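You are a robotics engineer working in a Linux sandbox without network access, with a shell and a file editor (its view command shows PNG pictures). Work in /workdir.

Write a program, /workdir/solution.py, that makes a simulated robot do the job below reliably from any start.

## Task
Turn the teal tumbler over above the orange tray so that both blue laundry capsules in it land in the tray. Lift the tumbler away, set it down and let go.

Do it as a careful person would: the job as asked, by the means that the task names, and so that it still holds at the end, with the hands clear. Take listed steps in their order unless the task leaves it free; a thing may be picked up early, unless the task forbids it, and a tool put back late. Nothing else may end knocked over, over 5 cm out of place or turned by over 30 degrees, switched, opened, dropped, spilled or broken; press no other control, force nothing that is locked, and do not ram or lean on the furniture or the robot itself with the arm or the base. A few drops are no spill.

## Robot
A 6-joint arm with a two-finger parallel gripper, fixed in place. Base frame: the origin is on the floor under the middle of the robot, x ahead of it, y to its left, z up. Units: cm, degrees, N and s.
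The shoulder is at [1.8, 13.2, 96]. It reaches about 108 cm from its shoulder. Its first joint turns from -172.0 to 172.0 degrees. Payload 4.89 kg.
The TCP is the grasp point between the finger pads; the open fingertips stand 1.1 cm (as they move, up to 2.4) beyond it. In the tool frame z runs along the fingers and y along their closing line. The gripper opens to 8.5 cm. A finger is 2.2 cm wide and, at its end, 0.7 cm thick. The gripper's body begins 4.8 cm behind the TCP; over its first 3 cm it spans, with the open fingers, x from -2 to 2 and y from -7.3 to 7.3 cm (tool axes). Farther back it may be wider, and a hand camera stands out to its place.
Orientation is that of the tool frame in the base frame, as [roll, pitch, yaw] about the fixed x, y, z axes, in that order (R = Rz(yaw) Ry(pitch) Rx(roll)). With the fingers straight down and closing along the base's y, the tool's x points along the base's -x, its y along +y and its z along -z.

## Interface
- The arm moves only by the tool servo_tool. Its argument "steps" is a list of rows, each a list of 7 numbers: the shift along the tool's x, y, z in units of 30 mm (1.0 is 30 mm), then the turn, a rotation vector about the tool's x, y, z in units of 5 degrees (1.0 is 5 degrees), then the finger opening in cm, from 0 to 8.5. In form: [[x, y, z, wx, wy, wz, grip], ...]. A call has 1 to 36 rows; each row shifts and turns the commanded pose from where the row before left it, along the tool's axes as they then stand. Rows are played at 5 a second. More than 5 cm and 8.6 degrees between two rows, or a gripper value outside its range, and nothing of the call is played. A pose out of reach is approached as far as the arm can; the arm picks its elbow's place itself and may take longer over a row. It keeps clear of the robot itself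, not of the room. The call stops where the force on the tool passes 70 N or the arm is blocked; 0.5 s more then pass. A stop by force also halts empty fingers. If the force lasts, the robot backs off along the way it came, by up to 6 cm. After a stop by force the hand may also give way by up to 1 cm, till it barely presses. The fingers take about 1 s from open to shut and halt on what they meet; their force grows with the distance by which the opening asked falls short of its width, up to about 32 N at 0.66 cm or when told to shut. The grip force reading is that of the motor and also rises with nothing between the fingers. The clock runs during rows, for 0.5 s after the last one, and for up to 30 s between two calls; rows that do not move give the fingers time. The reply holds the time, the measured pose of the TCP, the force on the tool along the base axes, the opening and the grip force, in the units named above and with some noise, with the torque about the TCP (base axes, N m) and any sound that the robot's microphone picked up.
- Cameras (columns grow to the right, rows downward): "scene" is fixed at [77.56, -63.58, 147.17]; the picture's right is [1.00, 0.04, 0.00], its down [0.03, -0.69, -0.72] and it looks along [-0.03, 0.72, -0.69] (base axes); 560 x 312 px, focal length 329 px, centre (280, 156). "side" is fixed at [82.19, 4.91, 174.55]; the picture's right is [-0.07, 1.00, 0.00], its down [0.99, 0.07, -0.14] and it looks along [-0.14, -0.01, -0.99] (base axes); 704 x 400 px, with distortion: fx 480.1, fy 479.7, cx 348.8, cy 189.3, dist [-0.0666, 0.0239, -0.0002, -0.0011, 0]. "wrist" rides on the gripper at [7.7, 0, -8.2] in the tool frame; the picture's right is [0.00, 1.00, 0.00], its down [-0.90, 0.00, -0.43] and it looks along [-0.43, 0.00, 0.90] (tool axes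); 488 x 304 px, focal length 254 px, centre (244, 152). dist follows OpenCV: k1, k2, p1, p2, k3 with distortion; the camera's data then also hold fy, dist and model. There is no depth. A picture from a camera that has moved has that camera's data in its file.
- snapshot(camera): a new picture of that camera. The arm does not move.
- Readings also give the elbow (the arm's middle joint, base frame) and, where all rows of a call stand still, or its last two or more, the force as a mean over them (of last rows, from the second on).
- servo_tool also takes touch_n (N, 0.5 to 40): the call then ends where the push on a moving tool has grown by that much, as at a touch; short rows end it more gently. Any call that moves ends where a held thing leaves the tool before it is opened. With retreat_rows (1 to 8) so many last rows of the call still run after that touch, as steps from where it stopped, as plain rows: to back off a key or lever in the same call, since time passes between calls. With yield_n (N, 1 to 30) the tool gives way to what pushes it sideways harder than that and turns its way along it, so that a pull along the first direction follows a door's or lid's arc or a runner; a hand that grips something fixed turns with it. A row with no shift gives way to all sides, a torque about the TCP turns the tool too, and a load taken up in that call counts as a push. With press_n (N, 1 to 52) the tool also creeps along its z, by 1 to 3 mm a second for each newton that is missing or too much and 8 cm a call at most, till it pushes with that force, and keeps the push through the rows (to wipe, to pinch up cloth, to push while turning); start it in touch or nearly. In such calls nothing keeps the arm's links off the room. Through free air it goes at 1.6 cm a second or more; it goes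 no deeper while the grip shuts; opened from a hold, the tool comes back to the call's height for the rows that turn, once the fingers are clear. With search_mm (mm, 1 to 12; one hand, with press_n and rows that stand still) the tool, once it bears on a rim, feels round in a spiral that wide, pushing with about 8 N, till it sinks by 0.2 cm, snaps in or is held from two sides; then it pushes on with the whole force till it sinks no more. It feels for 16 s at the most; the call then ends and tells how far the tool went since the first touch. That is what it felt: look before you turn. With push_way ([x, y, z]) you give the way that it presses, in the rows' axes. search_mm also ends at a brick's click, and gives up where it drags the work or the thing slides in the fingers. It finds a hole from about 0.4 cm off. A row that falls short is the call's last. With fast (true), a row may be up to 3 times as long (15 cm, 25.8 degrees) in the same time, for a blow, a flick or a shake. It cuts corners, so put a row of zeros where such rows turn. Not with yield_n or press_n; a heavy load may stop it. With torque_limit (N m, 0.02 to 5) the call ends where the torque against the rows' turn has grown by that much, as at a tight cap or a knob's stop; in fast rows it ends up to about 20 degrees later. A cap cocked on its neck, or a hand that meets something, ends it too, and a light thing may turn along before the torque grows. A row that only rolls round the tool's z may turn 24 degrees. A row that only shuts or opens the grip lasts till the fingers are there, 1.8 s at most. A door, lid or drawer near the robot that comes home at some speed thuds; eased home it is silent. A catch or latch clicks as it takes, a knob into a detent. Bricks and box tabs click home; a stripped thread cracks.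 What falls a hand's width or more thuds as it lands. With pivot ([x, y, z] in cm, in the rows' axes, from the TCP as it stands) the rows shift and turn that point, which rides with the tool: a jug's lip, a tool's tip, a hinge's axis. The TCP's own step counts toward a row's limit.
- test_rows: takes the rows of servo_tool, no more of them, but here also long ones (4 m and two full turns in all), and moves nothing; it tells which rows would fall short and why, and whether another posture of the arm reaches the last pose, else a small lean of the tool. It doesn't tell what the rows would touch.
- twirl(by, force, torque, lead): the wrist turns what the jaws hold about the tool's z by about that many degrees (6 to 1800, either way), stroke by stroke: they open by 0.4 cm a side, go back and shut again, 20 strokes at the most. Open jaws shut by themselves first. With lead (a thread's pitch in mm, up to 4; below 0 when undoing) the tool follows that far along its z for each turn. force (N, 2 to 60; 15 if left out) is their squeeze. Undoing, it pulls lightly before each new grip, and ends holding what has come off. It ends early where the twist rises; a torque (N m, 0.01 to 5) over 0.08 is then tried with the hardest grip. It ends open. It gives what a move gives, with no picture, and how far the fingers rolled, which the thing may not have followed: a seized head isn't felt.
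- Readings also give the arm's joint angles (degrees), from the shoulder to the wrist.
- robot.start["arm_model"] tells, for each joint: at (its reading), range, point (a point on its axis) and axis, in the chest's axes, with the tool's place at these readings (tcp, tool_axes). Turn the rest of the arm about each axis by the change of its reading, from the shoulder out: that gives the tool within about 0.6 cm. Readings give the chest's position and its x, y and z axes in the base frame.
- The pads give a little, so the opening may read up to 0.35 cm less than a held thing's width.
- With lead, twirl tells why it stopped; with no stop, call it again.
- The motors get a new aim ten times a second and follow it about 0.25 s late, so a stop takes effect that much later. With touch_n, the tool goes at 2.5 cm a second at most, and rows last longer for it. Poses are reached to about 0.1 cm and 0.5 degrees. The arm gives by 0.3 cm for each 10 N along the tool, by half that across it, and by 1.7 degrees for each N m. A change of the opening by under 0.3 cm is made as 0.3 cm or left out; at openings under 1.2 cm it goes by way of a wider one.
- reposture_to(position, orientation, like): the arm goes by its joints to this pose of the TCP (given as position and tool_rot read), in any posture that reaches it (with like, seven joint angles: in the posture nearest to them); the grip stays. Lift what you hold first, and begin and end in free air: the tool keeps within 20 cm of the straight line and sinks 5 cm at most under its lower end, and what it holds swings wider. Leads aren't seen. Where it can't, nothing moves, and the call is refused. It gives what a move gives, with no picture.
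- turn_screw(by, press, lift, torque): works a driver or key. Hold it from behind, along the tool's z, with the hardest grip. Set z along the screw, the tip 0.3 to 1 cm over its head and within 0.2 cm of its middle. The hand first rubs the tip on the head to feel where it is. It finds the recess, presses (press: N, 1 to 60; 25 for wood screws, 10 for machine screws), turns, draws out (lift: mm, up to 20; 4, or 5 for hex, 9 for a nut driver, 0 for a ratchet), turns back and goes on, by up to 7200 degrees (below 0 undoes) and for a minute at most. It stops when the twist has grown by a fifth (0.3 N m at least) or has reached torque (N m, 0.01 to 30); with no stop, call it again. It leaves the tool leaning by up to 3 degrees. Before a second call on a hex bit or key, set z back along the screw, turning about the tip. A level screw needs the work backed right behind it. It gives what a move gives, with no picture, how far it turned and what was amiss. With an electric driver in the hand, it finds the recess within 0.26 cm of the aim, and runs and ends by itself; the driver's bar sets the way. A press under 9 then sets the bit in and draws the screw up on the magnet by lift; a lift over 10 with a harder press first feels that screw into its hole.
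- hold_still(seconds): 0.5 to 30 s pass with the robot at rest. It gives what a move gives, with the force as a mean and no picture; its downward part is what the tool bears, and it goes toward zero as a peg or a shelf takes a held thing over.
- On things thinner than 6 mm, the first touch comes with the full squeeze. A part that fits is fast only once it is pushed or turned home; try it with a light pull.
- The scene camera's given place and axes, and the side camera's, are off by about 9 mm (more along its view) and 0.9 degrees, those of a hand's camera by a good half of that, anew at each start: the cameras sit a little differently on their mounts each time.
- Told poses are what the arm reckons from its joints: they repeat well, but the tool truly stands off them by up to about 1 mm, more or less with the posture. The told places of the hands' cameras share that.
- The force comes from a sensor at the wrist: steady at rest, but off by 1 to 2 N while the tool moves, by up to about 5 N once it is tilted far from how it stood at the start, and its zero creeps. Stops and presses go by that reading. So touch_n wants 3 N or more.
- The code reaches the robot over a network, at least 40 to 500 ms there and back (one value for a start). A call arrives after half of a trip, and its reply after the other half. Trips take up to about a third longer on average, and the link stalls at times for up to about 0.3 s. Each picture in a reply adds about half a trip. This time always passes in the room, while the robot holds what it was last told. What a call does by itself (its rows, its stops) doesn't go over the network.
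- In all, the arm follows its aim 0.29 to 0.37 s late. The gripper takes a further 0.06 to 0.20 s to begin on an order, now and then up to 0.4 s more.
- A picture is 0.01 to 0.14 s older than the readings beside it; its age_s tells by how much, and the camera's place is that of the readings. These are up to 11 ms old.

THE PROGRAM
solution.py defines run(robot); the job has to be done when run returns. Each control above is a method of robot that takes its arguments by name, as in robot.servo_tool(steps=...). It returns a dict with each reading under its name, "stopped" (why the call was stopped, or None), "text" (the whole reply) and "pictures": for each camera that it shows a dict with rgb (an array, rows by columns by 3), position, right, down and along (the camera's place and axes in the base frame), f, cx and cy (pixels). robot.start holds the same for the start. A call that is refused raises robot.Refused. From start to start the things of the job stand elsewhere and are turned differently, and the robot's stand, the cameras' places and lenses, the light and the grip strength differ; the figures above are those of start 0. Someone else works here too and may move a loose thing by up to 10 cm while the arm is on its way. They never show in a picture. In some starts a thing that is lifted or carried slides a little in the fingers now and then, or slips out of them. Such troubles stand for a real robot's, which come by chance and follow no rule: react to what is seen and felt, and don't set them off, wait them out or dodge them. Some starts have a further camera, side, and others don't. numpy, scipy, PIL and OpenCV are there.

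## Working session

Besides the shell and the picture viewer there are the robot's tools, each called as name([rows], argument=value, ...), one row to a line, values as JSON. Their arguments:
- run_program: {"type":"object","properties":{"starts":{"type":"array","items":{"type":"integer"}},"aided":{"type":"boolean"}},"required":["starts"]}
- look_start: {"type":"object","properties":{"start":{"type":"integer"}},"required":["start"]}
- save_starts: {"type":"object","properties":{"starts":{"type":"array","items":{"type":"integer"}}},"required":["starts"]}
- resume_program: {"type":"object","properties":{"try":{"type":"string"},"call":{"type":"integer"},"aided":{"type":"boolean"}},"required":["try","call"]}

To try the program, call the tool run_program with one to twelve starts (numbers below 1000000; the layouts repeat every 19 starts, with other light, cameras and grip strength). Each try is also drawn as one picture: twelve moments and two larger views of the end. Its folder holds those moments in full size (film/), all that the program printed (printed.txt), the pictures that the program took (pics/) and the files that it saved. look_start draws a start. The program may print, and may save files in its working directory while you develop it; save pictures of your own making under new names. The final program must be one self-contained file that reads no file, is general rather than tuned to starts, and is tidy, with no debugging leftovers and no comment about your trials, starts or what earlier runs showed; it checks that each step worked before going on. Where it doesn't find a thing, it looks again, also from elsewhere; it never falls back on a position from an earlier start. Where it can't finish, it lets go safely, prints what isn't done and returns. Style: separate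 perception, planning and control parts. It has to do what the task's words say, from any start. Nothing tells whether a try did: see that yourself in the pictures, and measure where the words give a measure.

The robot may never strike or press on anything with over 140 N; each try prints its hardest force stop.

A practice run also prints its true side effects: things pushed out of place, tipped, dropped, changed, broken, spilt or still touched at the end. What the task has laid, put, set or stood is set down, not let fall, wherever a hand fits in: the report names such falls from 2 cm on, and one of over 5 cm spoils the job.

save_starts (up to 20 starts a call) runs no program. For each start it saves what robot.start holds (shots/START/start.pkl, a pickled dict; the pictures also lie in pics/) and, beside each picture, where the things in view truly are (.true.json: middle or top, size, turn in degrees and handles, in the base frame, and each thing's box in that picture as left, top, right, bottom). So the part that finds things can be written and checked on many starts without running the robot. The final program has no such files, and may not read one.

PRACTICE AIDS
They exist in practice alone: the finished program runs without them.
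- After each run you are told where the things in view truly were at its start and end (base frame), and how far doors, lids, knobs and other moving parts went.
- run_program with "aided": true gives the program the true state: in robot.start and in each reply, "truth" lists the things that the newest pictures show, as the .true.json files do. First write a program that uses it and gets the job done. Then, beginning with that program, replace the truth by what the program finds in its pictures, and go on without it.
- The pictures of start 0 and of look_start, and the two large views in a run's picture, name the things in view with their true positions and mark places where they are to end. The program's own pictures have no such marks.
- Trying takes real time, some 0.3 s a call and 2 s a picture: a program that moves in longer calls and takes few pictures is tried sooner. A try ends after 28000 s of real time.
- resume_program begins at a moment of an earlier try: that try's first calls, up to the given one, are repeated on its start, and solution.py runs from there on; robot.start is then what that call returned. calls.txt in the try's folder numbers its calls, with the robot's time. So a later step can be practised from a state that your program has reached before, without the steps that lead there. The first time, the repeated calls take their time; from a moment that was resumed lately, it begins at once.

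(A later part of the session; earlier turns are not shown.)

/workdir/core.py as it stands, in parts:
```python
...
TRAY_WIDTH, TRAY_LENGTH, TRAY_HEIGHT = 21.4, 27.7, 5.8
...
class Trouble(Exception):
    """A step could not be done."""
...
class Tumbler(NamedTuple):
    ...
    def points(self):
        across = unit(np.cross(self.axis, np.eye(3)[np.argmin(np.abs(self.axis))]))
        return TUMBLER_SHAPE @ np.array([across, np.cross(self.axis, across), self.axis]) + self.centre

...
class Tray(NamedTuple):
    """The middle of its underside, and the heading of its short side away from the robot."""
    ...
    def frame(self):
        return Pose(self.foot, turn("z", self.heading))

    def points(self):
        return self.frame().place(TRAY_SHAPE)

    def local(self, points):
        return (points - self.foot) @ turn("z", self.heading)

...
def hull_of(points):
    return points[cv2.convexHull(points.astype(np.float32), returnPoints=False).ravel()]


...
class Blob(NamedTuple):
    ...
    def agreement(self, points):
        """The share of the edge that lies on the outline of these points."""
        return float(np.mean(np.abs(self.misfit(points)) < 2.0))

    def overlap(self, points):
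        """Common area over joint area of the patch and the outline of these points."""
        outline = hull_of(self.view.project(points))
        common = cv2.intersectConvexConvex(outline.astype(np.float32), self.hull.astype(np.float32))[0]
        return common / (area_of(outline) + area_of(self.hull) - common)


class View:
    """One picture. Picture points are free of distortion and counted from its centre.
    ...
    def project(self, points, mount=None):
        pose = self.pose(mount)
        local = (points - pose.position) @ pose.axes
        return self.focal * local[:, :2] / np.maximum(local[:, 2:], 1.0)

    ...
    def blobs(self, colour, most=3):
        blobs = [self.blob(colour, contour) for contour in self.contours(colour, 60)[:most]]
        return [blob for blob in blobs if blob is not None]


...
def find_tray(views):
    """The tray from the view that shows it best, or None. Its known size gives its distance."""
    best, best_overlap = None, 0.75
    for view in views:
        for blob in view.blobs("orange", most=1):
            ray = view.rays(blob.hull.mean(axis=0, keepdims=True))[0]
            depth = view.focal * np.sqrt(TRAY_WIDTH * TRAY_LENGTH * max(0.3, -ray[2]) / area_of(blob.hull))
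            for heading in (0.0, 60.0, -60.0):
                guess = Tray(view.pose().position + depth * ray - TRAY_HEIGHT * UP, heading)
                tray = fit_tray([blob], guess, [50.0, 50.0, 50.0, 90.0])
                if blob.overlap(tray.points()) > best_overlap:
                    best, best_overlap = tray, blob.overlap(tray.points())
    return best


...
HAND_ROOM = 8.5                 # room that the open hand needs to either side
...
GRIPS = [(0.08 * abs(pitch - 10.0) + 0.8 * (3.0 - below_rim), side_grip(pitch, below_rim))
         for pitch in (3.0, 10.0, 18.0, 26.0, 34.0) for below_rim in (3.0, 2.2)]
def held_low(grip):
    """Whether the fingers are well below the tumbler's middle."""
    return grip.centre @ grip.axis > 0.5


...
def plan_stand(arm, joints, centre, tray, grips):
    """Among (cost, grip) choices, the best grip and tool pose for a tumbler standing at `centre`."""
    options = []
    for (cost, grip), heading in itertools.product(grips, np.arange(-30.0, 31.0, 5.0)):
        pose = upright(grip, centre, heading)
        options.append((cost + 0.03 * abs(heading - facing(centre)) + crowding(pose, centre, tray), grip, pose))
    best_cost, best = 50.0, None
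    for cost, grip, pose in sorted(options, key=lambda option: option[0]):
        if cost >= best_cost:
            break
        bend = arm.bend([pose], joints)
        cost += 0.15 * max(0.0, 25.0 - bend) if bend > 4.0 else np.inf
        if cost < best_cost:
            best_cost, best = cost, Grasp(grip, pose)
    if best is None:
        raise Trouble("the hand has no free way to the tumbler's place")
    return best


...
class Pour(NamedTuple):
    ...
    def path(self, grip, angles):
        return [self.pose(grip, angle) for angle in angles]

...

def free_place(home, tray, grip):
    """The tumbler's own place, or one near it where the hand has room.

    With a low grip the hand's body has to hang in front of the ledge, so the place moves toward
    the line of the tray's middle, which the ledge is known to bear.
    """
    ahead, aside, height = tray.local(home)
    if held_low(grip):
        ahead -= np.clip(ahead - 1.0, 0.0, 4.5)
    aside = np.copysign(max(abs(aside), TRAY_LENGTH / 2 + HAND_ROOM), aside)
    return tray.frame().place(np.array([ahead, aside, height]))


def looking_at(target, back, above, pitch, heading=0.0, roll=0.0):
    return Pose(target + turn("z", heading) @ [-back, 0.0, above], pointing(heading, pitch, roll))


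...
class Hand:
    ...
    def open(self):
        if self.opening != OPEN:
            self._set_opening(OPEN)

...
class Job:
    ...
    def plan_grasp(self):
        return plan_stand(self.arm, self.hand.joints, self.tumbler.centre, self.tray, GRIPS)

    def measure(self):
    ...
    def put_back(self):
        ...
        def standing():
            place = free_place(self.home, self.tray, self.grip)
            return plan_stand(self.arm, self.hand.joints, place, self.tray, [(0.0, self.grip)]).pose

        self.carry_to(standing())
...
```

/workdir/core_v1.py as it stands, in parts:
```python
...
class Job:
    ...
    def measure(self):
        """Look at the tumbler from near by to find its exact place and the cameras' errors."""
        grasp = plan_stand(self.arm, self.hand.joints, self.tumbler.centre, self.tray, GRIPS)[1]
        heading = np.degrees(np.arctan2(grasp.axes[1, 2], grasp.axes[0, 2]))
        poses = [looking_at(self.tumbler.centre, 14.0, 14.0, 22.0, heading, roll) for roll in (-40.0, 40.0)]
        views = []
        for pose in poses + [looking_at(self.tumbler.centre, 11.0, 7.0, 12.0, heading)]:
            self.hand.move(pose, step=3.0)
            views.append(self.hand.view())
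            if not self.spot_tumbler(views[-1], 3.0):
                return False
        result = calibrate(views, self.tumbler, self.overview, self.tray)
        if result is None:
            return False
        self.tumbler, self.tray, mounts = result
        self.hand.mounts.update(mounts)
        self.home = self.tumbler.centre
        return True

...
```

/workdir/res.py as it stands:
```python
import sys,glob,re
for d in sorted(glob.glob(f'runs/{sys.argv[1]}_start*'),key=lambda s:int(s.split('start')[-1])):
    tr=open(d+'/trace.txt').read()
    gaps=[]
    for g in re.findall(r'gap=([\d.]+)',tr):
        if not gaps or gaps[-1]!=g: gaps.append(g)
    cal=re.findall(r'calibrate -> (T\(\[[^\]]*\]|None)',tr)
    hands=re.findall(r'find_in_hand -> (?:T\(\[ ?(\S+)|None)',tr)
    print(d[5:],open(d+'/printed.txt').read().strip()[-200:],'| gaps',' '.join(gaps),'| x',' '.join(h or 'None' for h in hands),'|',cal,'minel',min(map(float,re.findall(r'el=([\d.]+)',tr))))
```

View /workdir/m_scene.png

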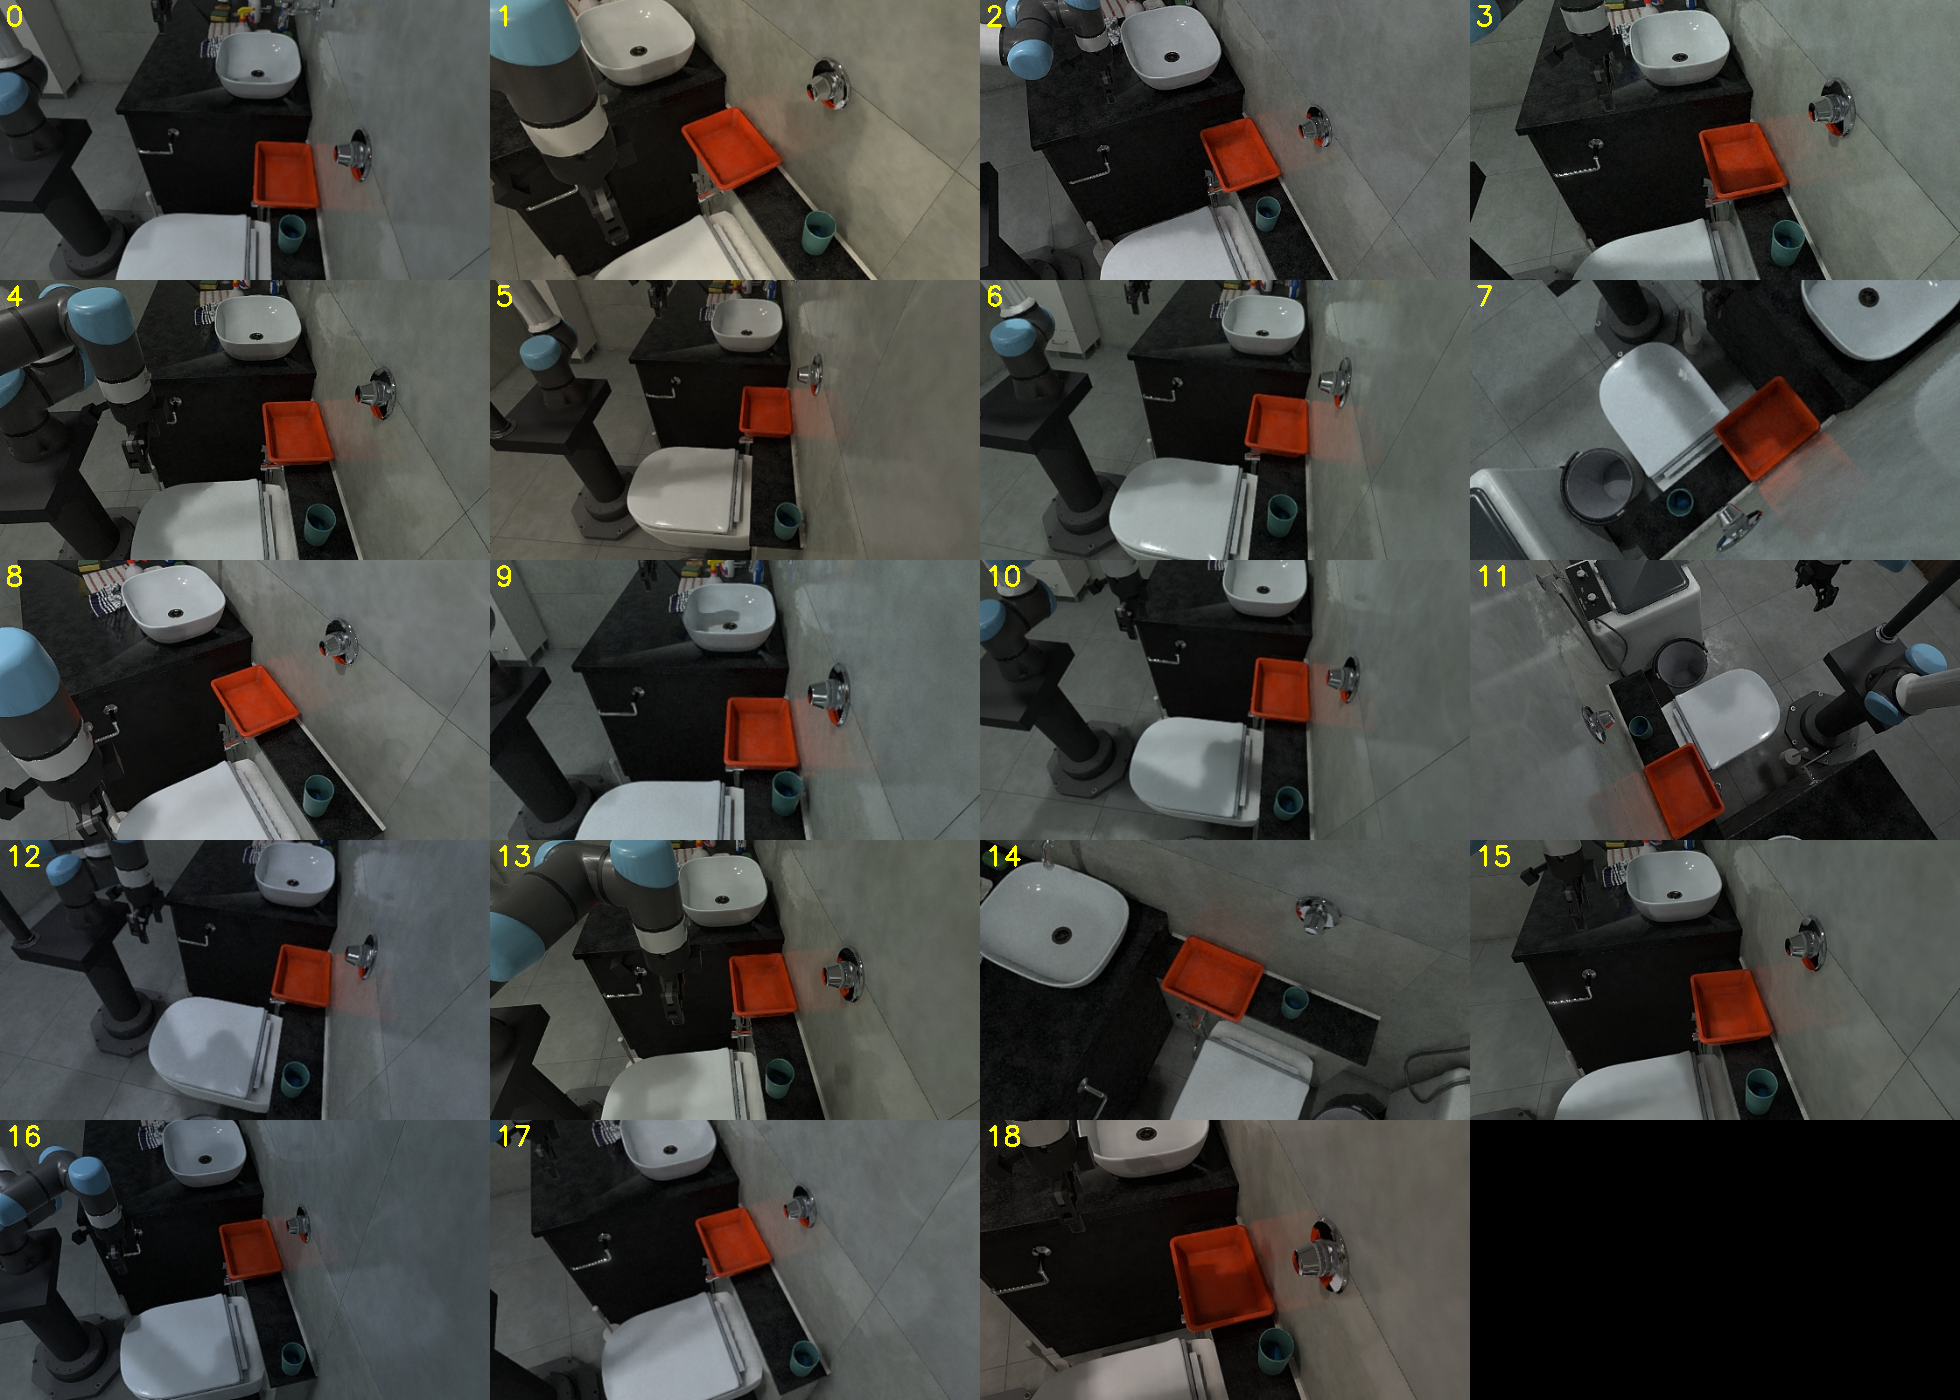

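```bash
cd /workdir; cp core.py core_v4.py; python - <<'E'
s=open('core.py').read()
old=s[s.index('def free_place('):s.index('def looking_at(')]
new='''def plan_set_down(arm, joints, grip, tray, home):
    """The tool's pose that stands the tumbler in its own place, or else right beside the tray.

    With a low grip the hand's body has to hang in front of the ledge, so the place moves toward
    the line of the tray's middle, which the ledge is known to bear.
    """
    ahead, aside, height = tray.local(home)
    if held_low(grip):
        ahead -= np.clip(ahead - 1.0, 0.0, 4.5)
    beside = TRAY_LENGTH / 2 + HAND_ROOM
    for ahead, distance in ((ahead, max(abs(aside), beside)), (min(ahead, 1.0), beside)):
        place = tray.frame().place(np.array([ahead, np.copysign(distance, aside), height]))
        grasp = plan_stand(arm, joints, place, tray, [(0.0, grip)])
        if grasp is not None:
            return grasp.pose
    raise Trouble("no place for the tumbler is within reach")


'''
s=s.replace(old,new)
s=s.replace('''    """Among (cost, grip) choices, the best grip and tool pose for a tumbler standing at `centre`."""''',
'''    """Among (cost, grip) choices, the best grip and tool pose for a tumbler standing at `centre`; or None."""''')
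s=s.replace('''    if best is None:
        raise Trouble("the hand has no free way to the tumbler's place")
    return best
''','''    return best
''')
s=s.replace('''        return plan_stand(self.arm, self.hand.joints, self.tumbler.centre, self.tray, GRIPS)
''','''        grasp = plan_stand(self.arm, self.hand.joints, self.tumbler.centre, self.tray, GRIPS)
        if grasp is None:
            raise Trouble("the hand has no free way to the tumbler")
        return grasp
''')
s=s.replace('''            place = free_place(self.home, self.tray, self.grip)
            return plan_stand(self.arm, self.hand.joints, place, self.tray, [(0.0, self.grip)]).pose
''','''            return plan_set_down(self.arm, self.hand.joints, self.grip, self.tray, self.home)
''')
open('core.py','w').write(s)
E
cat faults.py; cat core.py devtail.py faults.py > solution.py; python -c "import solution"
```

```text
# ---- fault injection for practice (aided runs only)
_TABLE = {-11: 'tumbler+8', -72: 'tumbler-late', 121: 'tray+9', -90: 'tray-9', 128: 'drop-lift', 16: 'drop-tray', 86: 'drop-level',
          151: 'drop-return', 99: 'drop-tray', 29: 'low', -173: 'drop-tray', 22: 'drop-over', -178: 'drop-return', -43: 'drop-tray',
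          -89: 'stop-pour', 8: 'tumbler-last', -69: 'tumbler-early', 170: 'low', 84: 'low'}
_run2 = _run
def _run(p):
    t = [x for x in p.start['truth'] if 'tumbler' in x['name']][0]
    ang = t.get('turn', t.get('turned', t.get('yaw')))
    fault = _TABLE[min(_TABLE, key=lambda a: abs(a - ang))]
    print('FAULT', fault)
    st = {'n': {}, 'dropped': False}
    keep = {}
    def hook(cls, name, before):
        f = keep[(cls, name)] = getattr(cls, name)
        def w(self, *a, **k):
            st['n'][name] = st['n'].get(name, 0) + 1
            before(self, st['n'][name], *a)
            return f(self, *a, **k)
        setattr(cls, name, w)
    def move_t(job, d): job.tumbler = Tumbler(job.tumbler.centre + d, UP)
    def drop(hand):
        hand.reading = p.servo_tool(steps=[[0.0] * 6 + [8.5]] * 4)
        hand.holding = False; st['dropped'] = True
        raise Trouble('the tumbler slipped out of the fingers (staged)')
    rows0 = Hand._rows; keep[(Hand, '_rows')] = rows0
    def rows(self, *a):
        r = rows0(self, *a)
        if self.opening == OPEN: st['dropped'] = False
        return [x[:6] + [8.5] for x in r] if st['dropped'] else r
    Hand._rows = rows
    if fault == 'tumbler+8': hook(Job, 'reach_round', lambda j, n: n == 1 and move_t(j, [0, -9, 0]))
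    if fault == 'tumbler-early': hook(Job, 'measure', lambda j, n: n == 1 and move_t(j, [0, 10, 0]))
    if fault == 'tumbler-late': hook(Job, 'plan_grasp', lambda j, n: n == 3 and move_t(j, [0, -9, 0]))
    if fault == 'tumbler-last':
        f = keep[(Job, 'spot_tumbler')] = Job.spot_tumbler
        def sp(self, v):
            r = f(self, v); st['n']['s'] = st['n'].get('s', 0) + 1
            if st['n']['s'] == 5: move_t(self, [0, -10, 0])
            return r
        Job.spot_tumbler = sp
    if fault.startswith('tray'):
        def mt(j, n):
            if n == 1: j.tray = Tray(j.tray.foot + [0, float(fault[4:]), 0], j.tray.heading + 6)
        hook(Job, 'carry_over_tray', mt)
    if fault == 'drop-lift': hook(Job, 'carry_to', lambda j, n, g: n == 2 and drop(j.hand))
    if fault == 'drop-tray': hook(Job, 'turn_over', lambda j, n, g: n == 1 and drop(j.hand))
    if fault in ('drop-level', 'drop-over', 'stop-pour'):
        def dm(h, n, *path):
            a = angle_between(h.pose.axes[:, 0], UP)
            if h.holding and not st.get('done') and a > (160 if fault == 'drop-over' else 70):
                st['done'] = True
                if fault == 'stop-pour': raise Trouble('a move ended early (staged)')
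                drop(h)
        hook(Hand, 'move', dm)
    if fault == 'drop-return':
        def dr(j, n):
            if n == 1:
                g = plan_stand(j.arm, j.hand.joints, j.home, j.tray, [(0.0, j.grip)]).pose
                path = plan_carry(j.hand.pose, g, j.grip, j.tray)
                j.hand.move(*path[:-4]); drop(j.hand)
        hook(Job, 'put_back', dr)
    if fault == 'low':
        def low(j, n):
            if n == 1:
                j.hand.move(j.hand.pose.shifted(4.8 * UP), step=1.0) if False else None
                pose = j.hand.pose
                j.hand.open()
                ahead = pose.axes[:, 2] * [1, 1, 0]; ahead = ahead / np.linalg.norm(ahead)
                j.hand.feel(pose.shifted(-4.5 * UP), step=0.3, force=4.0)
                j.hand.move(j.hand.pose.shifted(0.3 * UP))
                j.hand.squeeze(); j.look_in_hand()
        hook(Job, 'empty', low)
    try: _run2(p)
    finally:
        for (c, n), f in keep.items(): setattr(c, n, f)
```

run_program(starts=[29], aided=true)

```text
start 29: the program ran to its end; ended at 146 s after 102 calls; force stops 0; side effects: none; picture: runs/015_start29/film.png
truly, at the start (base frame, cm): teal tumbler middle [101.3, -32.5, 70.1], turned -173.0 degrees; orange tray middle [99.0, 10.2, 68.0], turned -91.0 degrees; laundry capsule middle [101.3, -32.5, 68.5], turned -173.0 degrees
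truly, at the end (base frame, cm): teal tumbler middle [101.2, -32.6, 70.1], turned 159.0 degrees; orange tray middle [98.9, 10.2, 68.0], turned -91.0 degrees; laundry capsule middle [93.3, 10.0, 66.5], turned -17.0 degrees; laundry capsule middle [104.0, 12.1, 66.5], turned 19.0 degrees; flush knob middle [106.5, -12.8, 104.4], slid to -0.0 (shut 0.0, open 0.8)
truly, parts that move: flush knob slides from 0 (shut) to 8 (open) mm: -0 at the start, -0 to -0 on the way, -0 at the end; washer inlet knob turns from 0 (shut) to 90 (open) degrees: 0 at the start, 0 to 0 on the way, 0 at the end; toilet lid turns from 0 (shut) to 98 (open) degrees: -0 at the start, -0 to -0 on the way, -0 at the end; toilet seat turns from 0 (shut) to 96 (open) degrees: -0 at the start, -0 to -0 on the way, -0 at the end; angle valve knob turns from 0 (shut) to 90 (open) degrees: 0 at the start, 0 to 0 on the way, 0 at the end
FAULT drop-tray
Setback: the tumbler slipped out of the fingers (staged).
Done: both capsules lie in the tray and the tumbler stands on the ledge.
```

```bash
cd /workdir; cat core.py devtail.py > solution.py; python -c "import solution"
```

```text
(no output)
```

run_program(starts=[43,44,45,46,47,48,49,50,51,52,53,54])

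```text
start 43: the program ran to its end; ended at 69 s after 50 calls; force stops 0; side effects: none; picture: runs/016_start43/film.png
truly, at the start (base frame, cm): teal tumbler middle [89.6, -38.2, 70.1], turned 16.0 degrees; orange tray middle [83.9, 10.3, 68.0], turned -91.0 degrees; laundry capsule middle [89.6, -38.2, 68.5], turned 17.0 degrees; flush knob middle [91.5, -12.8, 104.4], slid to -0.0 (shut 0.0, open 0.8)
truly, at the end (base frame, cm): teal tumbler middle [89.5, -38.3, 70.1], turned 16.0 degrees; orange tray middle [83.9, 10.3, 68.0], turned -91.0 degrees; laundry capsule middle [79.3, 12.9, 66.5], turned 71.0 degrees; laundry capsule middle [78.8, 19.2, 66.5], turned -51.0 degrees; flush knob middle [91.5, -12.8, 104.4], slid to -0.0 (shut 0.0, open 0.8)
truly, parts that move: flush knob slides from 0 (shut) to 8 (open) mm: -0 at the start, -0 to -0 on the way, -0 at the end; angle valve knob turns from 0 (shut) to 90 (open) degrees: 0 at the start, 0 to 0 on the way, 0 at the end
Done: both capsules lie in the tray and the tumbler stands on the ledge.

start 44: the program ran to its end; ended at 66 s after 50 calls; force stops 0; side effects: none; picture: runs/016_start44/film.png
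truly, at the start (base frame, cm): teal tumbler middle [91.1, -26.8, 70.1], turned 86.0 degrees; orange tray middle [89.0, 10.2, 68.0], turned -91.0 degrees; laundry capsule middle [91.1, -26.8, 68.5], turned 86.0 degrees; flush knob middle [96.5, -12.8, 104.4], slid to -0.0 (shut 0.0, open 0.8)
truly, at the end (base frame, cm): teal tumbler middle [91.1, -26.8, 70.1], turned 92.0 degrees; orange tray middle [88.8, 10.2, 68.0], turned -90.0 degrees; laundry capsule middle [87.5, 9.7, 66.5], turned 27.0 degrees; laundry capsule middle [83.5, 15.2, 66.5], turned -140.0 degrees; flush knob middle [96.5, -12.8, 104.4], slid to -0.0 (shut 0.0, open 0.8)
truly, parts that move: flush knob slides from 0 (shut) to 8 (open) mm: -0 at the start, -0 to -0 on the way, -0 at the end; toilet lid turns from 0 (shut) to 98 (open) degrees: -0 at the start, -0 to -0 on the way, -0 at the end; toilet seat turns from 0 (shut) to 96 (open) degrees: -0 at the start, -0 to -0 on the way, -0 at the end; angle valve knob turns from 0 (shut) to 90 (open) degrees: 0 at the start, 0 to 0 on the way, 0 at the end
Done: both capsules lie in the tray and the tumbler stands on the ledge.

start 45: the program ran to its end; ended at 69 s after 51 calls; force stops 0; side effects: none; picture: runs/016_start45/film.png
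truly, at the start (base frame, cm): teal tumbler middle [89.5, -28.4, 70.1], turned 151.0 degrees; orange tray middle [88.9, 5.3, 68.0], turned -91.0 degrees; laundry capsule middle [89.5, -28.4, 68.5], turned 151.0 degrees
truly, at the end (base frame, cm): teal tumbler middle [89.3, -28.4, 70.1], turned 144.0 degrees; orange tray middle [88.9, 5.3, 68.0], turned -91.0 degrees; laundry capsule middle [90.1, -2.9, 66.5], turned -126.0 degrees; laundry capsule middle [88.8, 9.9, 66.5], turned 4.0 degrees; flush knob middle [96.5, -17.8, 104.4], slid to -0.0 (shut 0.0, open 0.8)
truly, parts that move: flush knob slides from 0 (shut) to 8 (open) mm: -0 at the start, -0 to -0 on the way, -0 at the end; toilet lid turns from 0 (shut) to 98 (open) degrees: -0 at the start, -0 to -0 on the way, -0 at the end; toilet seat turns from 0 (shut) to 96 (open) degrees: -0 at the start, -0 to -0 on the way, -0 at the end; angle valve knob turns from 0 (shut) to 90 (open) degrees: 0 at the start, 0 to 0 on the way, 0 at the end
Done: both capsules lie in the tray and the tumbler stands on the ledge.

start 46: the program ran to its end; ended at 82 s after 50 calls; force stops 0; side effects: none; picture: runs/016_start46/film.png
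truly, at the start (base frame, cm): teal tumbler middle [92.1, -29.3, 70.1], turned 99.0 degrees; orange tray middle [94.0, 10.2, 68.0], turned -91.0 degrees; laundry capsule middle [92.1, -29.3, 68.5], turned 99.0 degrees
truly, at the end (base frame, cm): teal tumbler middle [92.0, -29.3, 70.1], turned 93.0 degrees; orange tray middle [93.9, 10.2, 68.0], turned -91.0 degrees; laundry capsule middle [87.7, 13.6, 66.5], turned -73.0 degrees; laundry capsule middle [92.3, 4.3, 66.5], turned 86.0 degrees; flush knob middle [101.5, -12.8, 104.4], slid to -0.0 (shut 0.0, open 0.8)
truly, parts that move: flush knob slides from 0 (shut) to 8 (open) mm: -0 at the start, -0 to -0 on the way, -0 at the end; toilet lid turns from 0 (shut) to 98 (open) degrees: -0 at the start, -0 to -0 on the way, -0 at the end; toilet seat turns from 0 (shut) to 96 (open) degrees: -0 at the start, -0 to -0 on the way, -0 at the end; angle valve knob turns from 0 (shut) to 90 (open) degrees: 0 at the start, 0 to 0 on the way, 0 at the end
Done: both capsules lie in the tray and the tumbler stands on the ledge.

start 47: the program ran to its end; ended at 82 s after 50 calls; force stops 0; side effects: none; picture: runs/016_start47/film.png
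truly, at the start (base frame, cm): teal tumbler middle [94.5, -27.1, 70.1], turned 29.0 degrees; orange tray middle [88.9, -4.8, 68.0], turned -91.0 degrees; laundry capsule middle [94.5, -27.1, 68.5], turned 29.0 degrees
truly, at the end (base frame, cm): teal tumbler middle [94.3, -27.1, 70.1], turned 30.0 degrees; orange tray middle [88.9, -4.8, 68.0], turned -91.0 degrees; laundry capsule middle [82.9, -2.0, 66.5], turned -101.0 degrees; laundry capsule middle [88.6, -1.0, 66.5], turned 123.0 degrees; flush knob middle [96.5, -27.8, 104.4], slid to -0.0 (shut 0.0, open 0.8)
truly, parts that move: flush knob slides from 0 (shut) to 8 (open) mm: -0 at the start, -0 to -0 on the way, -0 at the end; angle valve knob turns from 0 (shut) to 90 (open) degrees: 0 at the start, 0 to 0 on the way, 0 at the end; toilet seat turns from 0 (shut) to 96 (open) degrees: -0 at the start, -0 to -0 on the way, -0 at the end; toilet lid turns from 0 (shut) to 98 (open) degrees: -0 at the start, -0 to -0 on the way, -0 at the end
Done: both capsules lie in the tray and the tumbler stands on the ledge.

start 48: the program ran to its end; ended at 67 s after 50 calls; force stops 0; side effects: none; picture: runs/016_start48/film.png
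truly, at the start (base frame, cm): teal tumbler middle [101.3, -32.5, 70.1], turned -173.0 degrees; orange tray middle [98.9, 10.3, 68.0], turned -91.0 degrees; laundry capsule middle [101.3, -32.5, 68.5], turned -173.0 degrees
truly, at the end (base frame, cm): teal tumbler middle [101.3, -32.5, 70.1], turned -171.0 degrees; orange tray middle [98.9, 10.3, 68.0], turned -91.0 degrees; laundry capsule middle [97.4, 7.3, 66.5], turned 111.0 degrees; laundry capsule middle [100.0, 19.0, 66.5], turned -6.0 degrees; flush knob middle [106.5, -12.8, 104.4], slid to -0.0 (shut 0.0, open 0.8)
truly, parts that move: flush knob slides from 0 (shut) to 8 (open) mm: -0 at the start, -0 to -0 on the way, -0 at the end; toilet lid turns from 0 (shut) to 98 (open) degrees: -0 at the start, -0 to -0 on the way, -0 at the end; toilet seat turns from 0 (shut) to 96 (open) degrees: -0 at the start, -0 to -0 on the way, -0 at the end; angle valve knob turns from 0 (shut) to 90 (open) degrees: 0 at the start, 0 to 0 on the way, 0 at the end
Done: both capsules lie in the tray and the tumbler stands on the ledge.

start 49: the program ran to its end; ended at 84 s after 50 calls; force stops 0; side effects: none; picture: runs/016_start49/film.png
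truly, at the start (base frame, cm): teal tumbler middle [93.4, -31.9, 70.1], turned 22.0 degrees; orange tray middle [88.9, -4.7, 68.0], turned -91.0 degrees; laundry capsule middle [93.4, -31.9, 68.5], turned 22.0 degrees
truly, at the end (base frame, cm): teal tumbler middle [93.4, -31.9, 70.1], turned 16.0 degrees; orange tray middle [88.9, -4.7, 68.0], turned -91.0 degrees; laundry capsule middle [90.6, -3.7, 66.5], turned -106.0 degrees; laundry capsule middle [86.7, -11.6, 66.5], turned -156.0 degrees; flush knob middle [96.5, -27.8, 104.4], slid to -0.0 (shut 0.0, open 0.8)
truly, parts that move: flush knob slides from 0 (shut) to 8 (open) mm: -0 at the start, -0 to -0 on the way, -0 at the end; angle valve knob turns from 0 (shut) to 90 (open) degrees: 0 at the start, 0 to 0 on the way, 0 at the end; toilet lid turns from 0 (shut) to 98 (open) degrees: -0 at the start, -0 to -0 on the way, -0 at the end; toilet seat turns from 0 (shut) to 96 (open) degrees: -0 at the start, -0 to -0 on the way, -0 at the end
Done: both capsules lie in the tray and the tumbler stands on the ledge.

start 50: the program ran to its end; ended at 69 s after 50 calls; force stops 0; side effects: none; picture: runs/016_start50/film.png
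truly, at the start (base frame, cm): teal tumbler middle [94.5, -42.0, 70.1], turned -178.0 degrees; orange tray middle [93.9, 0.3, 68.0], turned -91.0 degrees; laundry capsule middle [94.5, -42.0, 68.5], turned -178.0 degrees
truly, at the end (base frame, cm): teal tumbler middle [94.5, -42.0, 70.1], turned 177.0 degrees; orange tray middle [93.9, 0.3, 68.0], turned -91.0 degrees; laundry capsule middle [92.6, 3.1, 66.5], turned 16.0 degrees; laundry capsule middle [88.9, -3.0, 66.5], turned 43.0 degrees; flush knob middle [101.5, -22.8, 104.4], slid to -0.0 (shut 0.0, open 0.8)
truly, parts that move: flush knob slides from 0 (shut) to 8 (open) mm: -0 at the start, -0 to -0 on the way, -0 at the end; toilet lid turns from 0 (shut) to 98 (open) degrees: -0 at the start, -0 to -0 on the way, -0 at the end; toilet seat turns from 0 (shut) to 96 (open) degrees: -0 at the start, -0 to -0 on the way, -0 at the end; washer inlet knob turns from 0 (shut) to 90 (open) degrees: 0 at the start, 0 to 0 on the way, 0 at the end; angle valve knob turns from 0 (shut) to 90 (open) degrees: 0 at the start, 0 to 0 on the way, 0 at the end
Done: both capsules lie in the tray and the tumbler stands on the ledge.

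start 51: the program ran to its end; ended at 136 s after 78 calls; force stops 0; side effects: none; picture: runs/016_start51/film.png
truly, at the start (base frame, cm): teal tumbler middle [82.9, -12.6, 70.1], turned -43.0 degrees; orange tray middle [84.2, 22.9, 68.0], turned 89.0 degrees; laundry capsule middle [82.9, -12.6, 68.5], turned -43.0 degrees
truly, at the end (base frame, cm): teal tumbler middle [82.8, -12.6, 70.1], turned -42.0 degrees; orange tray middle [84.0, 22.9, 68.0], turned 89.0 degrees; laundry capsule middle [80.2, 19.4, 66.5], turned 179.0 degrees; laundry capsule middle [79.7, 31.8, 66.5], turned 161.0 degrees; flush knob middle [91.5, -7.8, 104.4], slid to -0.0 (shut 0.0, open 0.8)
truly, parts that move: flush knob slides from 0 (shut) to 8 (open) mm: -0 at the start, -0 to -0 on the way, -0 at the end; toilet lid turns from 0 (shut) to 98 (open) degrees: -0 at the start, -0 to -0 on the way, -0 at the end; toilet seat turns from 0 (shut) to 96 (open) degrees: -0 at the start, -0 to -0 on the way, -0 at the end; angle valve knob turns from 0 (shut) to 90 (open) degrees: 0 at the start, 0 to 0 on the way, 0 at the end
Setback: the tumbler is not where it was seen.
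Setback: the tumbler is not where it was seen.
Setback: the tumbler is not where it was seen.
Setback: the tumbler is not where it was seen.
Done: both capsules lie in the tray and the tumbler stands on the ledge.

start 52: the program ran to its end; ended at 63 s after 50 calls; force stops 0; side effects: none; picture: runs/016_start52/film.png
truly, at the start (base frame, cm): teal tumbler middle [95.8, -31.1, 70.1], turned -89.0 degrees; orange tray middle [93.9, -4.7, 68.0], turned -91.0 degrees; laundry capsule middle [95.8, -31.1, 68.5], turned -89.0 degrees
truly, at the end (base frame, cm): teal tumbler middle [95.8, -31.2, 70.1], turned -88.0 degrees; orange tray middle [94.0, -4.8, 68.0], turned -91.0 degrees; laundry capsule middle [94.4, -9.7, 66.5], turned 171.0 degrees; laundry capsule middle [99.7, -9.0, 66.5], turned -100.0 degrees; flush knob middle [101.5, -27.8, 104.4], slid to -0.0 (shut 0.0, open 0.8)
truly, parts that move: flush knob slides from 0 (shut) to 8 (open) mm: -0 at the start, -0 to -0 on the way, -0 at the end; toilet lid turns from 0 (shut) to 98 (open) degrees: -0 at the start, -0 to -0 on the way, -0 at the end; toilet seat turns from 0 (shut) to 96 (open) degrees: -0 at the start, -0 to -0 on the way, -0 at the end; angle valve knob turns from 0 (shut) to 90 (open) degrees: 0 at the start, 0 to 0 on the way, 0 at the end
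Done: both capsules lie in the tray and the tumbler stands on the ledge.

start 53: the program ran to its end; ended at 66 s after 50 calls; force stops 0; side effects: none; picture: runs/016_start53/film.png
truly, at the start (base frame, cm): teal tumbler middle [99.1, -24.4, 70.1], turned 8.0 degrees; orange tray middle [98.6, 5.5, 68.0], turned 87.0 degrees; laundry capsule middle [99.1, -24.4, 68.5], turned 8.0 degrees
truly, at the end (base frame, cm): teal tumbler middle [99.0, -24.4, 70.1], turned 7.0 degrees; orange tray middle [98.5, 5.5, 68.0], turned 88.0 degrees; laundry capsule middle [98.4, 4.6, 66.5], turned -72.0 degrees; laundry capsule middle [93.2, 13.7, 66.5], turned -147.0 degrees; flush knob middle [106.5, -12.8, 104.4], slid to -0.0 (shut 0.0, open 0.8)
truly, parts that move: flush knob slides from 0 (shut) to 8 (open) mm: -0 at the start, -0 to -0 on the way, -0 at the end; toilet lid turns from 0 (shut) to 98 (open) degrees: -0 at the start, -0 to -0 on the way, -0 at the end; toilet seat turns from 0 (shut) to 96 (open) degrees: -0 at the start, -0 to -0 on the way, -0 at the end; angle valve knob turns from 0 (shut) to 90 (open) degrees: 0 at the start, 0 to 0 on the way, 0 at the end
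Done: both capsules lie in the tray and the tumbler stands on the ledge.

start 54: the program ran to its end; ended at 90 s after 50 calls; force stops 0; side effects: none; picture: runs/016_start54/film.png
truly, at the start (base frame, cm): teal tumbler middle [92.1, -53.2, 70.1], turned -69.0 degrees; orange tray middle [88.9, -4.7, 68.0], turned -91.0 degrees; laundry capsule middle [92.1, -53.2, 68.5], turned -69.0 degrees
truly, at the end (base frame, cm): teal tumbler middle [92.2, -53.2, 70.1], turned -70.0 degrees; orange tray middle [89.0, -4.8, 68.0], turned -91.0 degrees; laundry capsule middle [92.1, -4.9, 66.5], turned 115.0 degrees; laundry capsule middle [94.7, 4.0, 66.5], turned 17.0 degrees; flush knob middle [96.5, -27.8, 104.4], slid to -0.0 (shut 0.0, open 0.8)
truly, parts that move: flush knob slides from 0 (shut) to 8 (open) mm: -0 at the start, -0 to -0 on the way, -0 at the end; washer inlet knob turns from 0 (shut) to 90 (open) degrees: 0 at the start, 0 to 0 on the way, 0 at the end; toilet lid turns from 0 (shut) to 98 (open) degrees: -0 at the start, -0 to -0 on the way, -0 at the end; toilet seat turns from 0 (shut) to 96 (open) degrees: -0 at the start, -0 to -0 on the way, -0 at the end; angle valve knob turns from 0 (shut) to 90 (open) degrees: 0 at the start, 0 to 0 on the way, 0 at the end
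Done: both capsules lie in the tray and the tumbler stands on the ledge.
```

```bash
cd /workdir; python res.py 016; cut -c1-200 runs/016_start51/trace.txt | head -90; ls runs/016_start51/pics | head -80; cat mk.py
```

```text
016_start43 Done: both capsules lie in the tray and the tumbler stands on the ledge. | gaps 8.52 6.96 6.92 6.84 8.52 | x -2.09 -2.07 -1.88 -1.45 -1.44 -1.41 | ['T([ 89.81 -38.23  69.99]'] minel 59.3
016_start44 Done: both capsules lie in the tray and the tumbler stands on the ledge. | gaps 8.53 7.08 7.16 7.19 8.47 | x -2.05 -2. -2.74 -2.68 -4.2 -4.24 | ['T([ 90.91 -26.63  70.13]'] minel 70.6
016_start45 Done: both capsules lie in the tray and the tumbler stands on the ledge. | gaps 8.53 7.07 7.04 6.97 6.87 6.83 8.53 | x -2.07 -2.08 -2.1 -2.53 -1.46 -1.12 -1.12 | ['T([ 89.47 -28.46  70.18]'] minel 71.0
016_start46 Done: both capsules lie in the tray and the tumbler stands on the ledge. | gaps 8.51 7.07 6.97 6.91 6.84 8.51 | x -2.02 -2.06 -2.09 -1.71 -1.18 -1.17 | ['T([ 92.21 -29.37  70.05]'] minel 55.5
016_start47 Done: both capsules lie in the tray and the tumbler stands on the ledge. | gaps 8.5 6.96 6.93 8.5 | x -2. -2.01 -2.1 -2.03 -2.08 -2. | ['T([ 94.82 -27.06  70.12]'] minel 51.9
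016_start48 Done: both capsules lie in the tray and the tumbler stands on the ledge. | gaps 8.53 7.08 8.53 | x -2.03 -2.03 -2.09 -2.08 -2.04 -2.01 | ['T([101.4  -32.57  70.09]'] minel 28.7
016_start49 Done: both capsules lie in the tray and the tumbler stands on the ledge. | gaps 8.53 7.07 7.17 6.87 6.8 8.53 | x -1.96 -2. -3.03 -1.35 -0.82 -0.84 | ['T([ 93.41 -31.85  70.05]'] minel 58.9
016_start50 Done: both capsules lie in the tray and the tumbler stands on the ledge. | gaps 8.51 7.11 7.08 8.51 | x -2.04 -2.04 -2.09 -2.09 -2.05 -2.04 | ['T([ 94.72 -42.02  70.03]'] minel 35.2
016_start51 tumbler is not where it was seen.
Setback: the tumbler is not where it was seen.
Setback: the tumbler is not where it was seen.
Done: both capsules lie in the tray and the tumbler stands on the ledge. | gaps 8.51 7.12 8.51 | x -2.08 -2.12 -2.13 -2.12 -2.07 -2.06 | ['T([ 83.09 -12.36  70.16]'] minel 72.2
016_start52 Done: both capsules lie in the tray and the tumbler stands on the ledge. | gaps 8.53 6.97 8.53 | x -1.94 -1.95 -2.01 -1.95 -1.94 -1.93 | ['T([ 95.76 -30.98  70.07]'] minel 54.0
016_start53 Done: both capsules lie in the tray and the tumbler stands on the ledge. | gaps 8.51 7.13 8.51 | x -2.02 -2.06 -2.07 -2.09 -2.09 -2.06 | ['T([ 98.86 -24.46  70.21]'] minel 43.4
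016_start54 Done: both capsules lie in the tray and the tumbler stands on the ledge. | gaps 8.53 6.99 8.48 | x -2.07 -2.03 -2.04 -2.03 -2.05 -2.03 | ['T([ 92.04 -53.12  69.95]'] minel 27.9
      find_tray -> Tray([83.66 23.02 65.41],-0.8) (0.24s)
      find_tumbler -> T([ 82.94 -12.55  70.12],[0. 0. 1.]) (0.06s)
1 servo get_ready t=2.6 [44.68, 11.23, 108.4] F=[0.2, -0.3, 0.9] gap=8.51 0.1 el=111.4 q6=-2.9  
2 repos get_ready t=7.3 [56.74, 11.16, 102.46] F=[2.8, -0.2, 1.5] gap=8.51 0.1 el=117.4 q6=-2.1  
3 snaps attempt/survey wrist
4 snaps attempt/survey scene
5 snaps attempt/survey side
      find_tray -> Tray([81.42 23.51 70.66],0.2) (0.04s)
      find_tumbler -> None (0.05s)
      find_tumbler -> T([ 82.43 -12.88  71.68],[0. 0. 1.]) (0.10s)
      plan_stand -> T([-1.97 -0.    0.35],[ 0.985  0.    -0.174]) P([ 82.4 -12.9  73.7],[ 0.98 -0.09 -0.17]) (0.06s)
6 servo attempt/pick_up/measure t=12.5 [68.39, -11.69, 85.69] F=[2.8, 0.5, 2.1] gap=8.51 0.0 el=115.4 q6=-51.2  
7 snaps attempt/pick_up/measure wrist
      find_tumbler -> None (0.04s)
8 servo let_go t=16.5 [60.1, -10.95, 98.01] F=[2.3, 0.1, 1.2] gap=8.51 0.0 el=121.7 q6=-54.6  
9 servo attempt/survey t=19.1 [54.43, 11.36, 107.69] F=[2.0, 0.2, 0.5] gap=8.51 0.0 el=114.3 q6=-1.9  
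10 snaps attempt/survey wrist
11 snaps attempt/survey scene
12 snaps attempt/survey side
      find_tray -> Tray([81.51 23.48 70.53],0.1) (0.04s)
      find_tumbler -> None (0.04s)
      find_tumbler -> T([ 82.27 -13.08  72.3 ],[0. 0. 1.]) (0.09s)
      plan_stand -> T([-1.97 -0.    0.35],[ 0.985  0.    -0.174]) P([ 82.3 -13.1  74.3],[ 0.98 -0.09 -0.17]) (0.05s)
13 servo attempt/pick_up/measure t=24.6 [68.41, -11.89, 86.32] F=[3.2, 0.6, 1.9] gap=8.51 0.1 el=114.9 q6=-51.1  
14 snaps attempt/pick_up/measure wrist
      find_tumbler -> None (0.04s)
15 servo let_go t=28.8 [60.03, -11.09, 98.76] F=[3.1, 0.2, 1.0] gap=8.51 0.0 el=121.0 q6=-54.5  
16 servo attempt/survey t=31.4 [54.46, 11.3, 107.36] F=[2.8, -0.4, 0.8] gap=8.51 0.0 el=114.8 q6=-2.4  
17 snaps attempt/survey wrist
18 snaps attempt/survey scene
19 snaps attempt/survey side
      find_tray -> Tray([81.52 23.5  70.52],0.1) (0.05s)
      find_tumbler -> None (0.05s)
      find_tumbler -> T([ 82.21 -13.1   72.43],[0. 0. 1.]) (0.09s)
      plan_stand -> T([-1.97 -0.    0.35],[ 0.985  0.    -0.174]) P([ 82.2 -13.1  74.4],[ 0.98 -0.09 -0.17]) (0.05s)
20 servo attempt/pick_up/measure t=36.8 [68.42, -11.72, 86.38] F=[2.2, 0.3, 1.8] gap=8.51 0.1 el=115.1 q6=-50.9  
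21 snaps attempt/pick_up/measure wrist
      find_tumbler -> None (0.05s)
22 servo let_go t=40.9 [60.03, -11.06, 98.75] F=[2.9, -0.3, 1.5] gap=8.51 0.1 el=121.1 q6=-54.5  
23 servo attempt/survey t=43.6 [54.48, 11.37, 107.41] F=[2.6, 0.0, 1.6] gap=8.51 0.0 el=114.7 q6=-2.1  
24 snaps attempt/survey wrist
25 snaps attempt/survey scene
26 snaps attempt/survey side
      find_tray -> Tray([81.53 23.49 70.48],0.3) (0.04s)
      find_tumbler -> None (0.03s)
      find_tumbler -> T([ 82.7  -12.56  70.63],[0. 0. 1.]) (0.08s)
      plan_stand -> T([-1.97 -0.    0.35],[ 0.985  0.    -0.174]) P([ 82.7 -12.6  72.6],[ 0.98 -0.09 -0.17]) (0.05s)
27 servo attempt/pick_up/measure t=49.0 [68.86, -11.41, 84.66] F=[2.8, 0.4, 2.1] gap=8.51 0.1 el=114.9 q6=-50.9  
28 snaps attempt/pick_up/measure wrist
      find_tumbler -> None (0.05s)
29 servo let_go t=53.1 [60.51, -10.66, 97.0] F=[2.3, 0.3, 1.2] gap=8.51 0.0 el=121.9 q6=-54.2  
30 servo attempt/survey t=55.7 [54.52, 11.55, 107.44] F=[2.6, -0.2, 1.6] gap=8.51 0.1 el=114.5 q6=-1.8  
31 snaps attempt/survey wrist
32 snaps attempt/survey scene
33 snaps attempt/survey side
      find_tray -> Tray([84.03 23.3  65.06],-0.1) (0.06s)
      find_tumbler -> T([ 83.14 -12.3   70.23],[0. 0. 1.]) (0.01s)
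      plan_stand -> T([-1.97 -0.    0.35],[ 0.985  0.    -0.174]) P([ 83.1 -12.3  72.2],[ 0.98 -0.09 -0.17]) (0.05s)
34 servo attempt/pick_up/measure t=61.1 [69.29, -11.01, 84.11] F=[2.9, -0.3, 1.8] gap=8.51 0.1 el=114.6 q6=-50.2  
35 snaps attempt/pick_up/measure wrist
      find_tumbler -> T([ 82.99 -12.27  70.16],[0. 0. 1.]) (0.01s)
36 servo attempt/pick_up/measure t=64.8 [69.32, -10.98, 84.23] F=[2.5, 0.5, 1.3] gap=8.51 0.1 el=114.3 q6=29.4  
37 snaps attempt/pick_up/measure wrist
      find_tumbler -> T([ 82.96 -12.36  70.37],[0. 0. 1.]) (0.04s)
38 servo attempt/pick_up/measure t=67.7 [72.12, -11.37, 77.26] F=[3.0, 0.1, 2.1] gap=8.51 0.0 el=115.1 q6=-5.6  
39 snaps attempt/pick_up/measure wrist
      find_tumbler -> T([ 82.92 -12.27  70.3 ],[0. 0. 1.]) (0.03s)
      calibrate -> T([ 83.09 -12.36  70.16],[0. 0. 1.]) Tray([84.21 23.27 65.12],-0.4) {'scene': '[ 0.11 -0.18  0.52 -0.09  0.23 -0.16]', 'side': '[-0.21  0.13  0.33  0.01 -0.25  0.06]', 'wrist': '[ 0
      plan_stand -> T([-1.97 -0.    0.35],[ 0.985  0.    -0.174]) P([ 83.1 -12.4  72.2],[ 0.98 -0.09 -0.17]) (0.05s)
40 servo attempt/pick_up/reach_round t=69.9 [70.39, -11.19, 74.44] F=[3.5, 0.1, 2.9] gap=8.51 0.0 el=118.2 q6=-4.6  
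41 snaps attempt/pick_up/reach_round wrist
42 snaps attempt/pick_up/reach_round scene
43 snaps attempt/pick_up/reach_round side
      find_tumbler -> T([ 83.02 -12.36  70.19],[0. 0. 1.]) (0.03s)
      follow_tray -> Tray([84.21 23.27 65.12],-0.4) (0.06s)
      plan_stand -> T([-1.97 -0.    0.35],[ 0.985  0.    -0.174]) P([ 83.  -12.4  72.2],[ 0.98 -0.09 -0.17]) (0.06s)
44 servo attempt/pick_up/reach_round t=73.5 [76.08, -11.84, 73.38] F=[2.6, 0.3, 2.2] gap=8.51 0.0 el=107.9 q6=-4.6  
45 snaps attempt/pick_up/reach_round wrist
      find_tumbler -> T([ 83.09 -12.36  70.18],[0. 0. 1.]) (0.01s)
46 servo attempt/pick_up/reach_round t=75.5 [77.23, -11.85, 73.16] F=[2.8, -0.3, 2.5] gap=8.51 0.0 el=106.1 q6=-4.1  
47 servo attempt/pick_up/reach_round t=78.9 [83.09, -12.31, 72.24] F=[3.0, 0.5, 2.5] gap=8.51 0.1 el=94.9 q6=-3.5  
48 snaps attempt/pick_up/reach_round wrist
      find_in_hand -> T([-2.08  0.09  0.4 ],[ 0.983 -0.004 -0.183]) (0.02s)
49 servo attempt/pick_up t=81.7 [83.08, -12.32, 72.25] F=[2.7, -0.2, 2.6] gap=7.12 40.5 el=94.8 q6=-3.6  
50 servo attempt/empty/carry_over_tray/carry_to t=83.2 [83.07, -12.31, 74.04] F=[3.3, 0.2, 0.7] gap=7.12 21.7 el=95.4 q6=-3.6  
51 snaps attempt/empty/carry_over_tray/carry_to/look_in_hand wrist
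      find_in_hand -> T([-2.12 -0.09  0.48],[ 0.983 -0.003 -0.183]) (0.02s)
52 snaps attempt/empty/carry_over_tray wrist
53 snaps attempt/empty/carry_over_tray scene
54 snaps attempt/empty/carry_over_tray side
000_scene.json
000_scene.png
000_side.json
000_side.png
000_wrist.json
000_wrist.png
004_wrist.json
004_wrist.png
005_scene.json
005_scene.png
006_side.json
006_side.png
008_wrist.json
008_wrist.png
012_wrist.json
012_wrist.png
013_scene.json
013_scene.png
014_side.json
014_side.png
016_wrist.json
016_wrist.png
020_wrist.json
020_wrist.png
021_scene.json
021_scene.png
022_side.json
022_side.png
024_wrist.json
024_wrist.png
028_wrist.json
028_wrist.png
029_scene.json
029_scene.png
030_side.json
030_side.png
032_wrist.json
032_wrist.png
036_wrist.json
036_wrist.png
037_scene.json
037_scene.png
038_side.json
038_side.png
040_wrist.json
040_wrist.png
043_wrist.json
043_wrist.png
045_wrist.json
045_wrist.png
048_wrist.json
048_wrist.png
049_scene.json
049_scene.png
050_side.json
050_side.png
052_wrist.json
052_wrist.png
056_wrist.json
056_wrist.png
059_wrist.json
059_wrist.png
060_wrist.json
060_wrist.png
062_scene.json
062_scene.png
063_side.json
063_side.png
066_wrist.json
066_wrist.png
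067_wrist.json
067_wrist.png
068_scene.json
068_scene.png
069_side.json
069_side.png
077_wrist.json
077_wrist.png
078_wrist.json
078_wrist.png
import sys,glob,cv2,numpy as np,os
def mont(files,out,cols=4,w=488,h=304,gamma=0.75):
    ims=[]
    for f in files:
        im=cv2.imread(f) if isinstance(f,str) else f
        im=(255*(cv2.resize(im,(w,h))/255.)**gamma).astype(np.uint8)
        if isinstance(f,str): cv2.putText(im,os.path.basename(f)[:-4],(5,18),0,0.55,(0,255,255),1)
        ims.append(im)
    while len(ims)%cols: ims.append(ims[0]*0)
    cv2.imwrite(out,np.vstack([np.hstack(ims[i:i+cols]) for i in range(0,len(ims),cols)]))
if __name__=='__main__':
    mont(sorted(glob.glob(sys.argv[1])),'z.png',int(sys.argv[2]) if len(sys.argv)>2 else 4)
```

```bash
cd /workdir; cat > /tmp/t.py <<'E'
import pickle,sys
sys.path.insert(0,'/workdir')
from core import *
log=pickle.load(open('runs/016_start51/log.pkl','rb'))
ims=[]
for i in (3,31):
    p=log[i][1]['pictures']['wrist']; v=View('wrist',p,{})
    im=p['rgb'][...,::-1].copy(); im=cv2.resize(im,None,fx=2,fy=2,interpolation=cv2.INTER_NEAREST)
    m=cv2.resize(v.masks['orange']*255,None,fx=2,fy=2,interpolation=cv2.INTER_NEAREST); m=cv2.cvtColor(m,cv2.COLOR_GRAY2BGR)
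    t=find_tray([v]); b=v.blobs('orange')[0]; print(t,b.overlap(t.points()),b.agreement(t.points()))
    for tr,c in ((t,(0,0,255)),(Tray(np.array([84.2,22.9,65.1]),-.5),(0,255,0))):
        h=hull_of(v.project(tr.points()))+[p['cx'],p['cy']]
        cv2.polylines(m,[(h*2).astype(np.int32)],True,c,1); print(b.overlap(tr.points()),b.agreement(tr.points()))
    ims.append(np.hstack([im,m]))
cv2.imwrite('z.png',np.vstack(ims))
E
python /tmp/t.py
```

```text
Tray(foot=array([81.42450844, 23.50979245, 70.66355248]), heading=np.float64(0.20921514783871942)) 0.8944512072303104 0.6717557251908397
0.8944512072303104 0.6717557251908397
0.8302112491258601 0.7251908396946565
Tray(foot=array([84.02935107, 23.30046858, 65.05579707]), heading=np.float64(-0.1046935302357781)) 0.9745157295825111 0.9944444444444445
0.9745157295825111 0.9944444444444445
0.9545184252917877 0.8944444444444445
```

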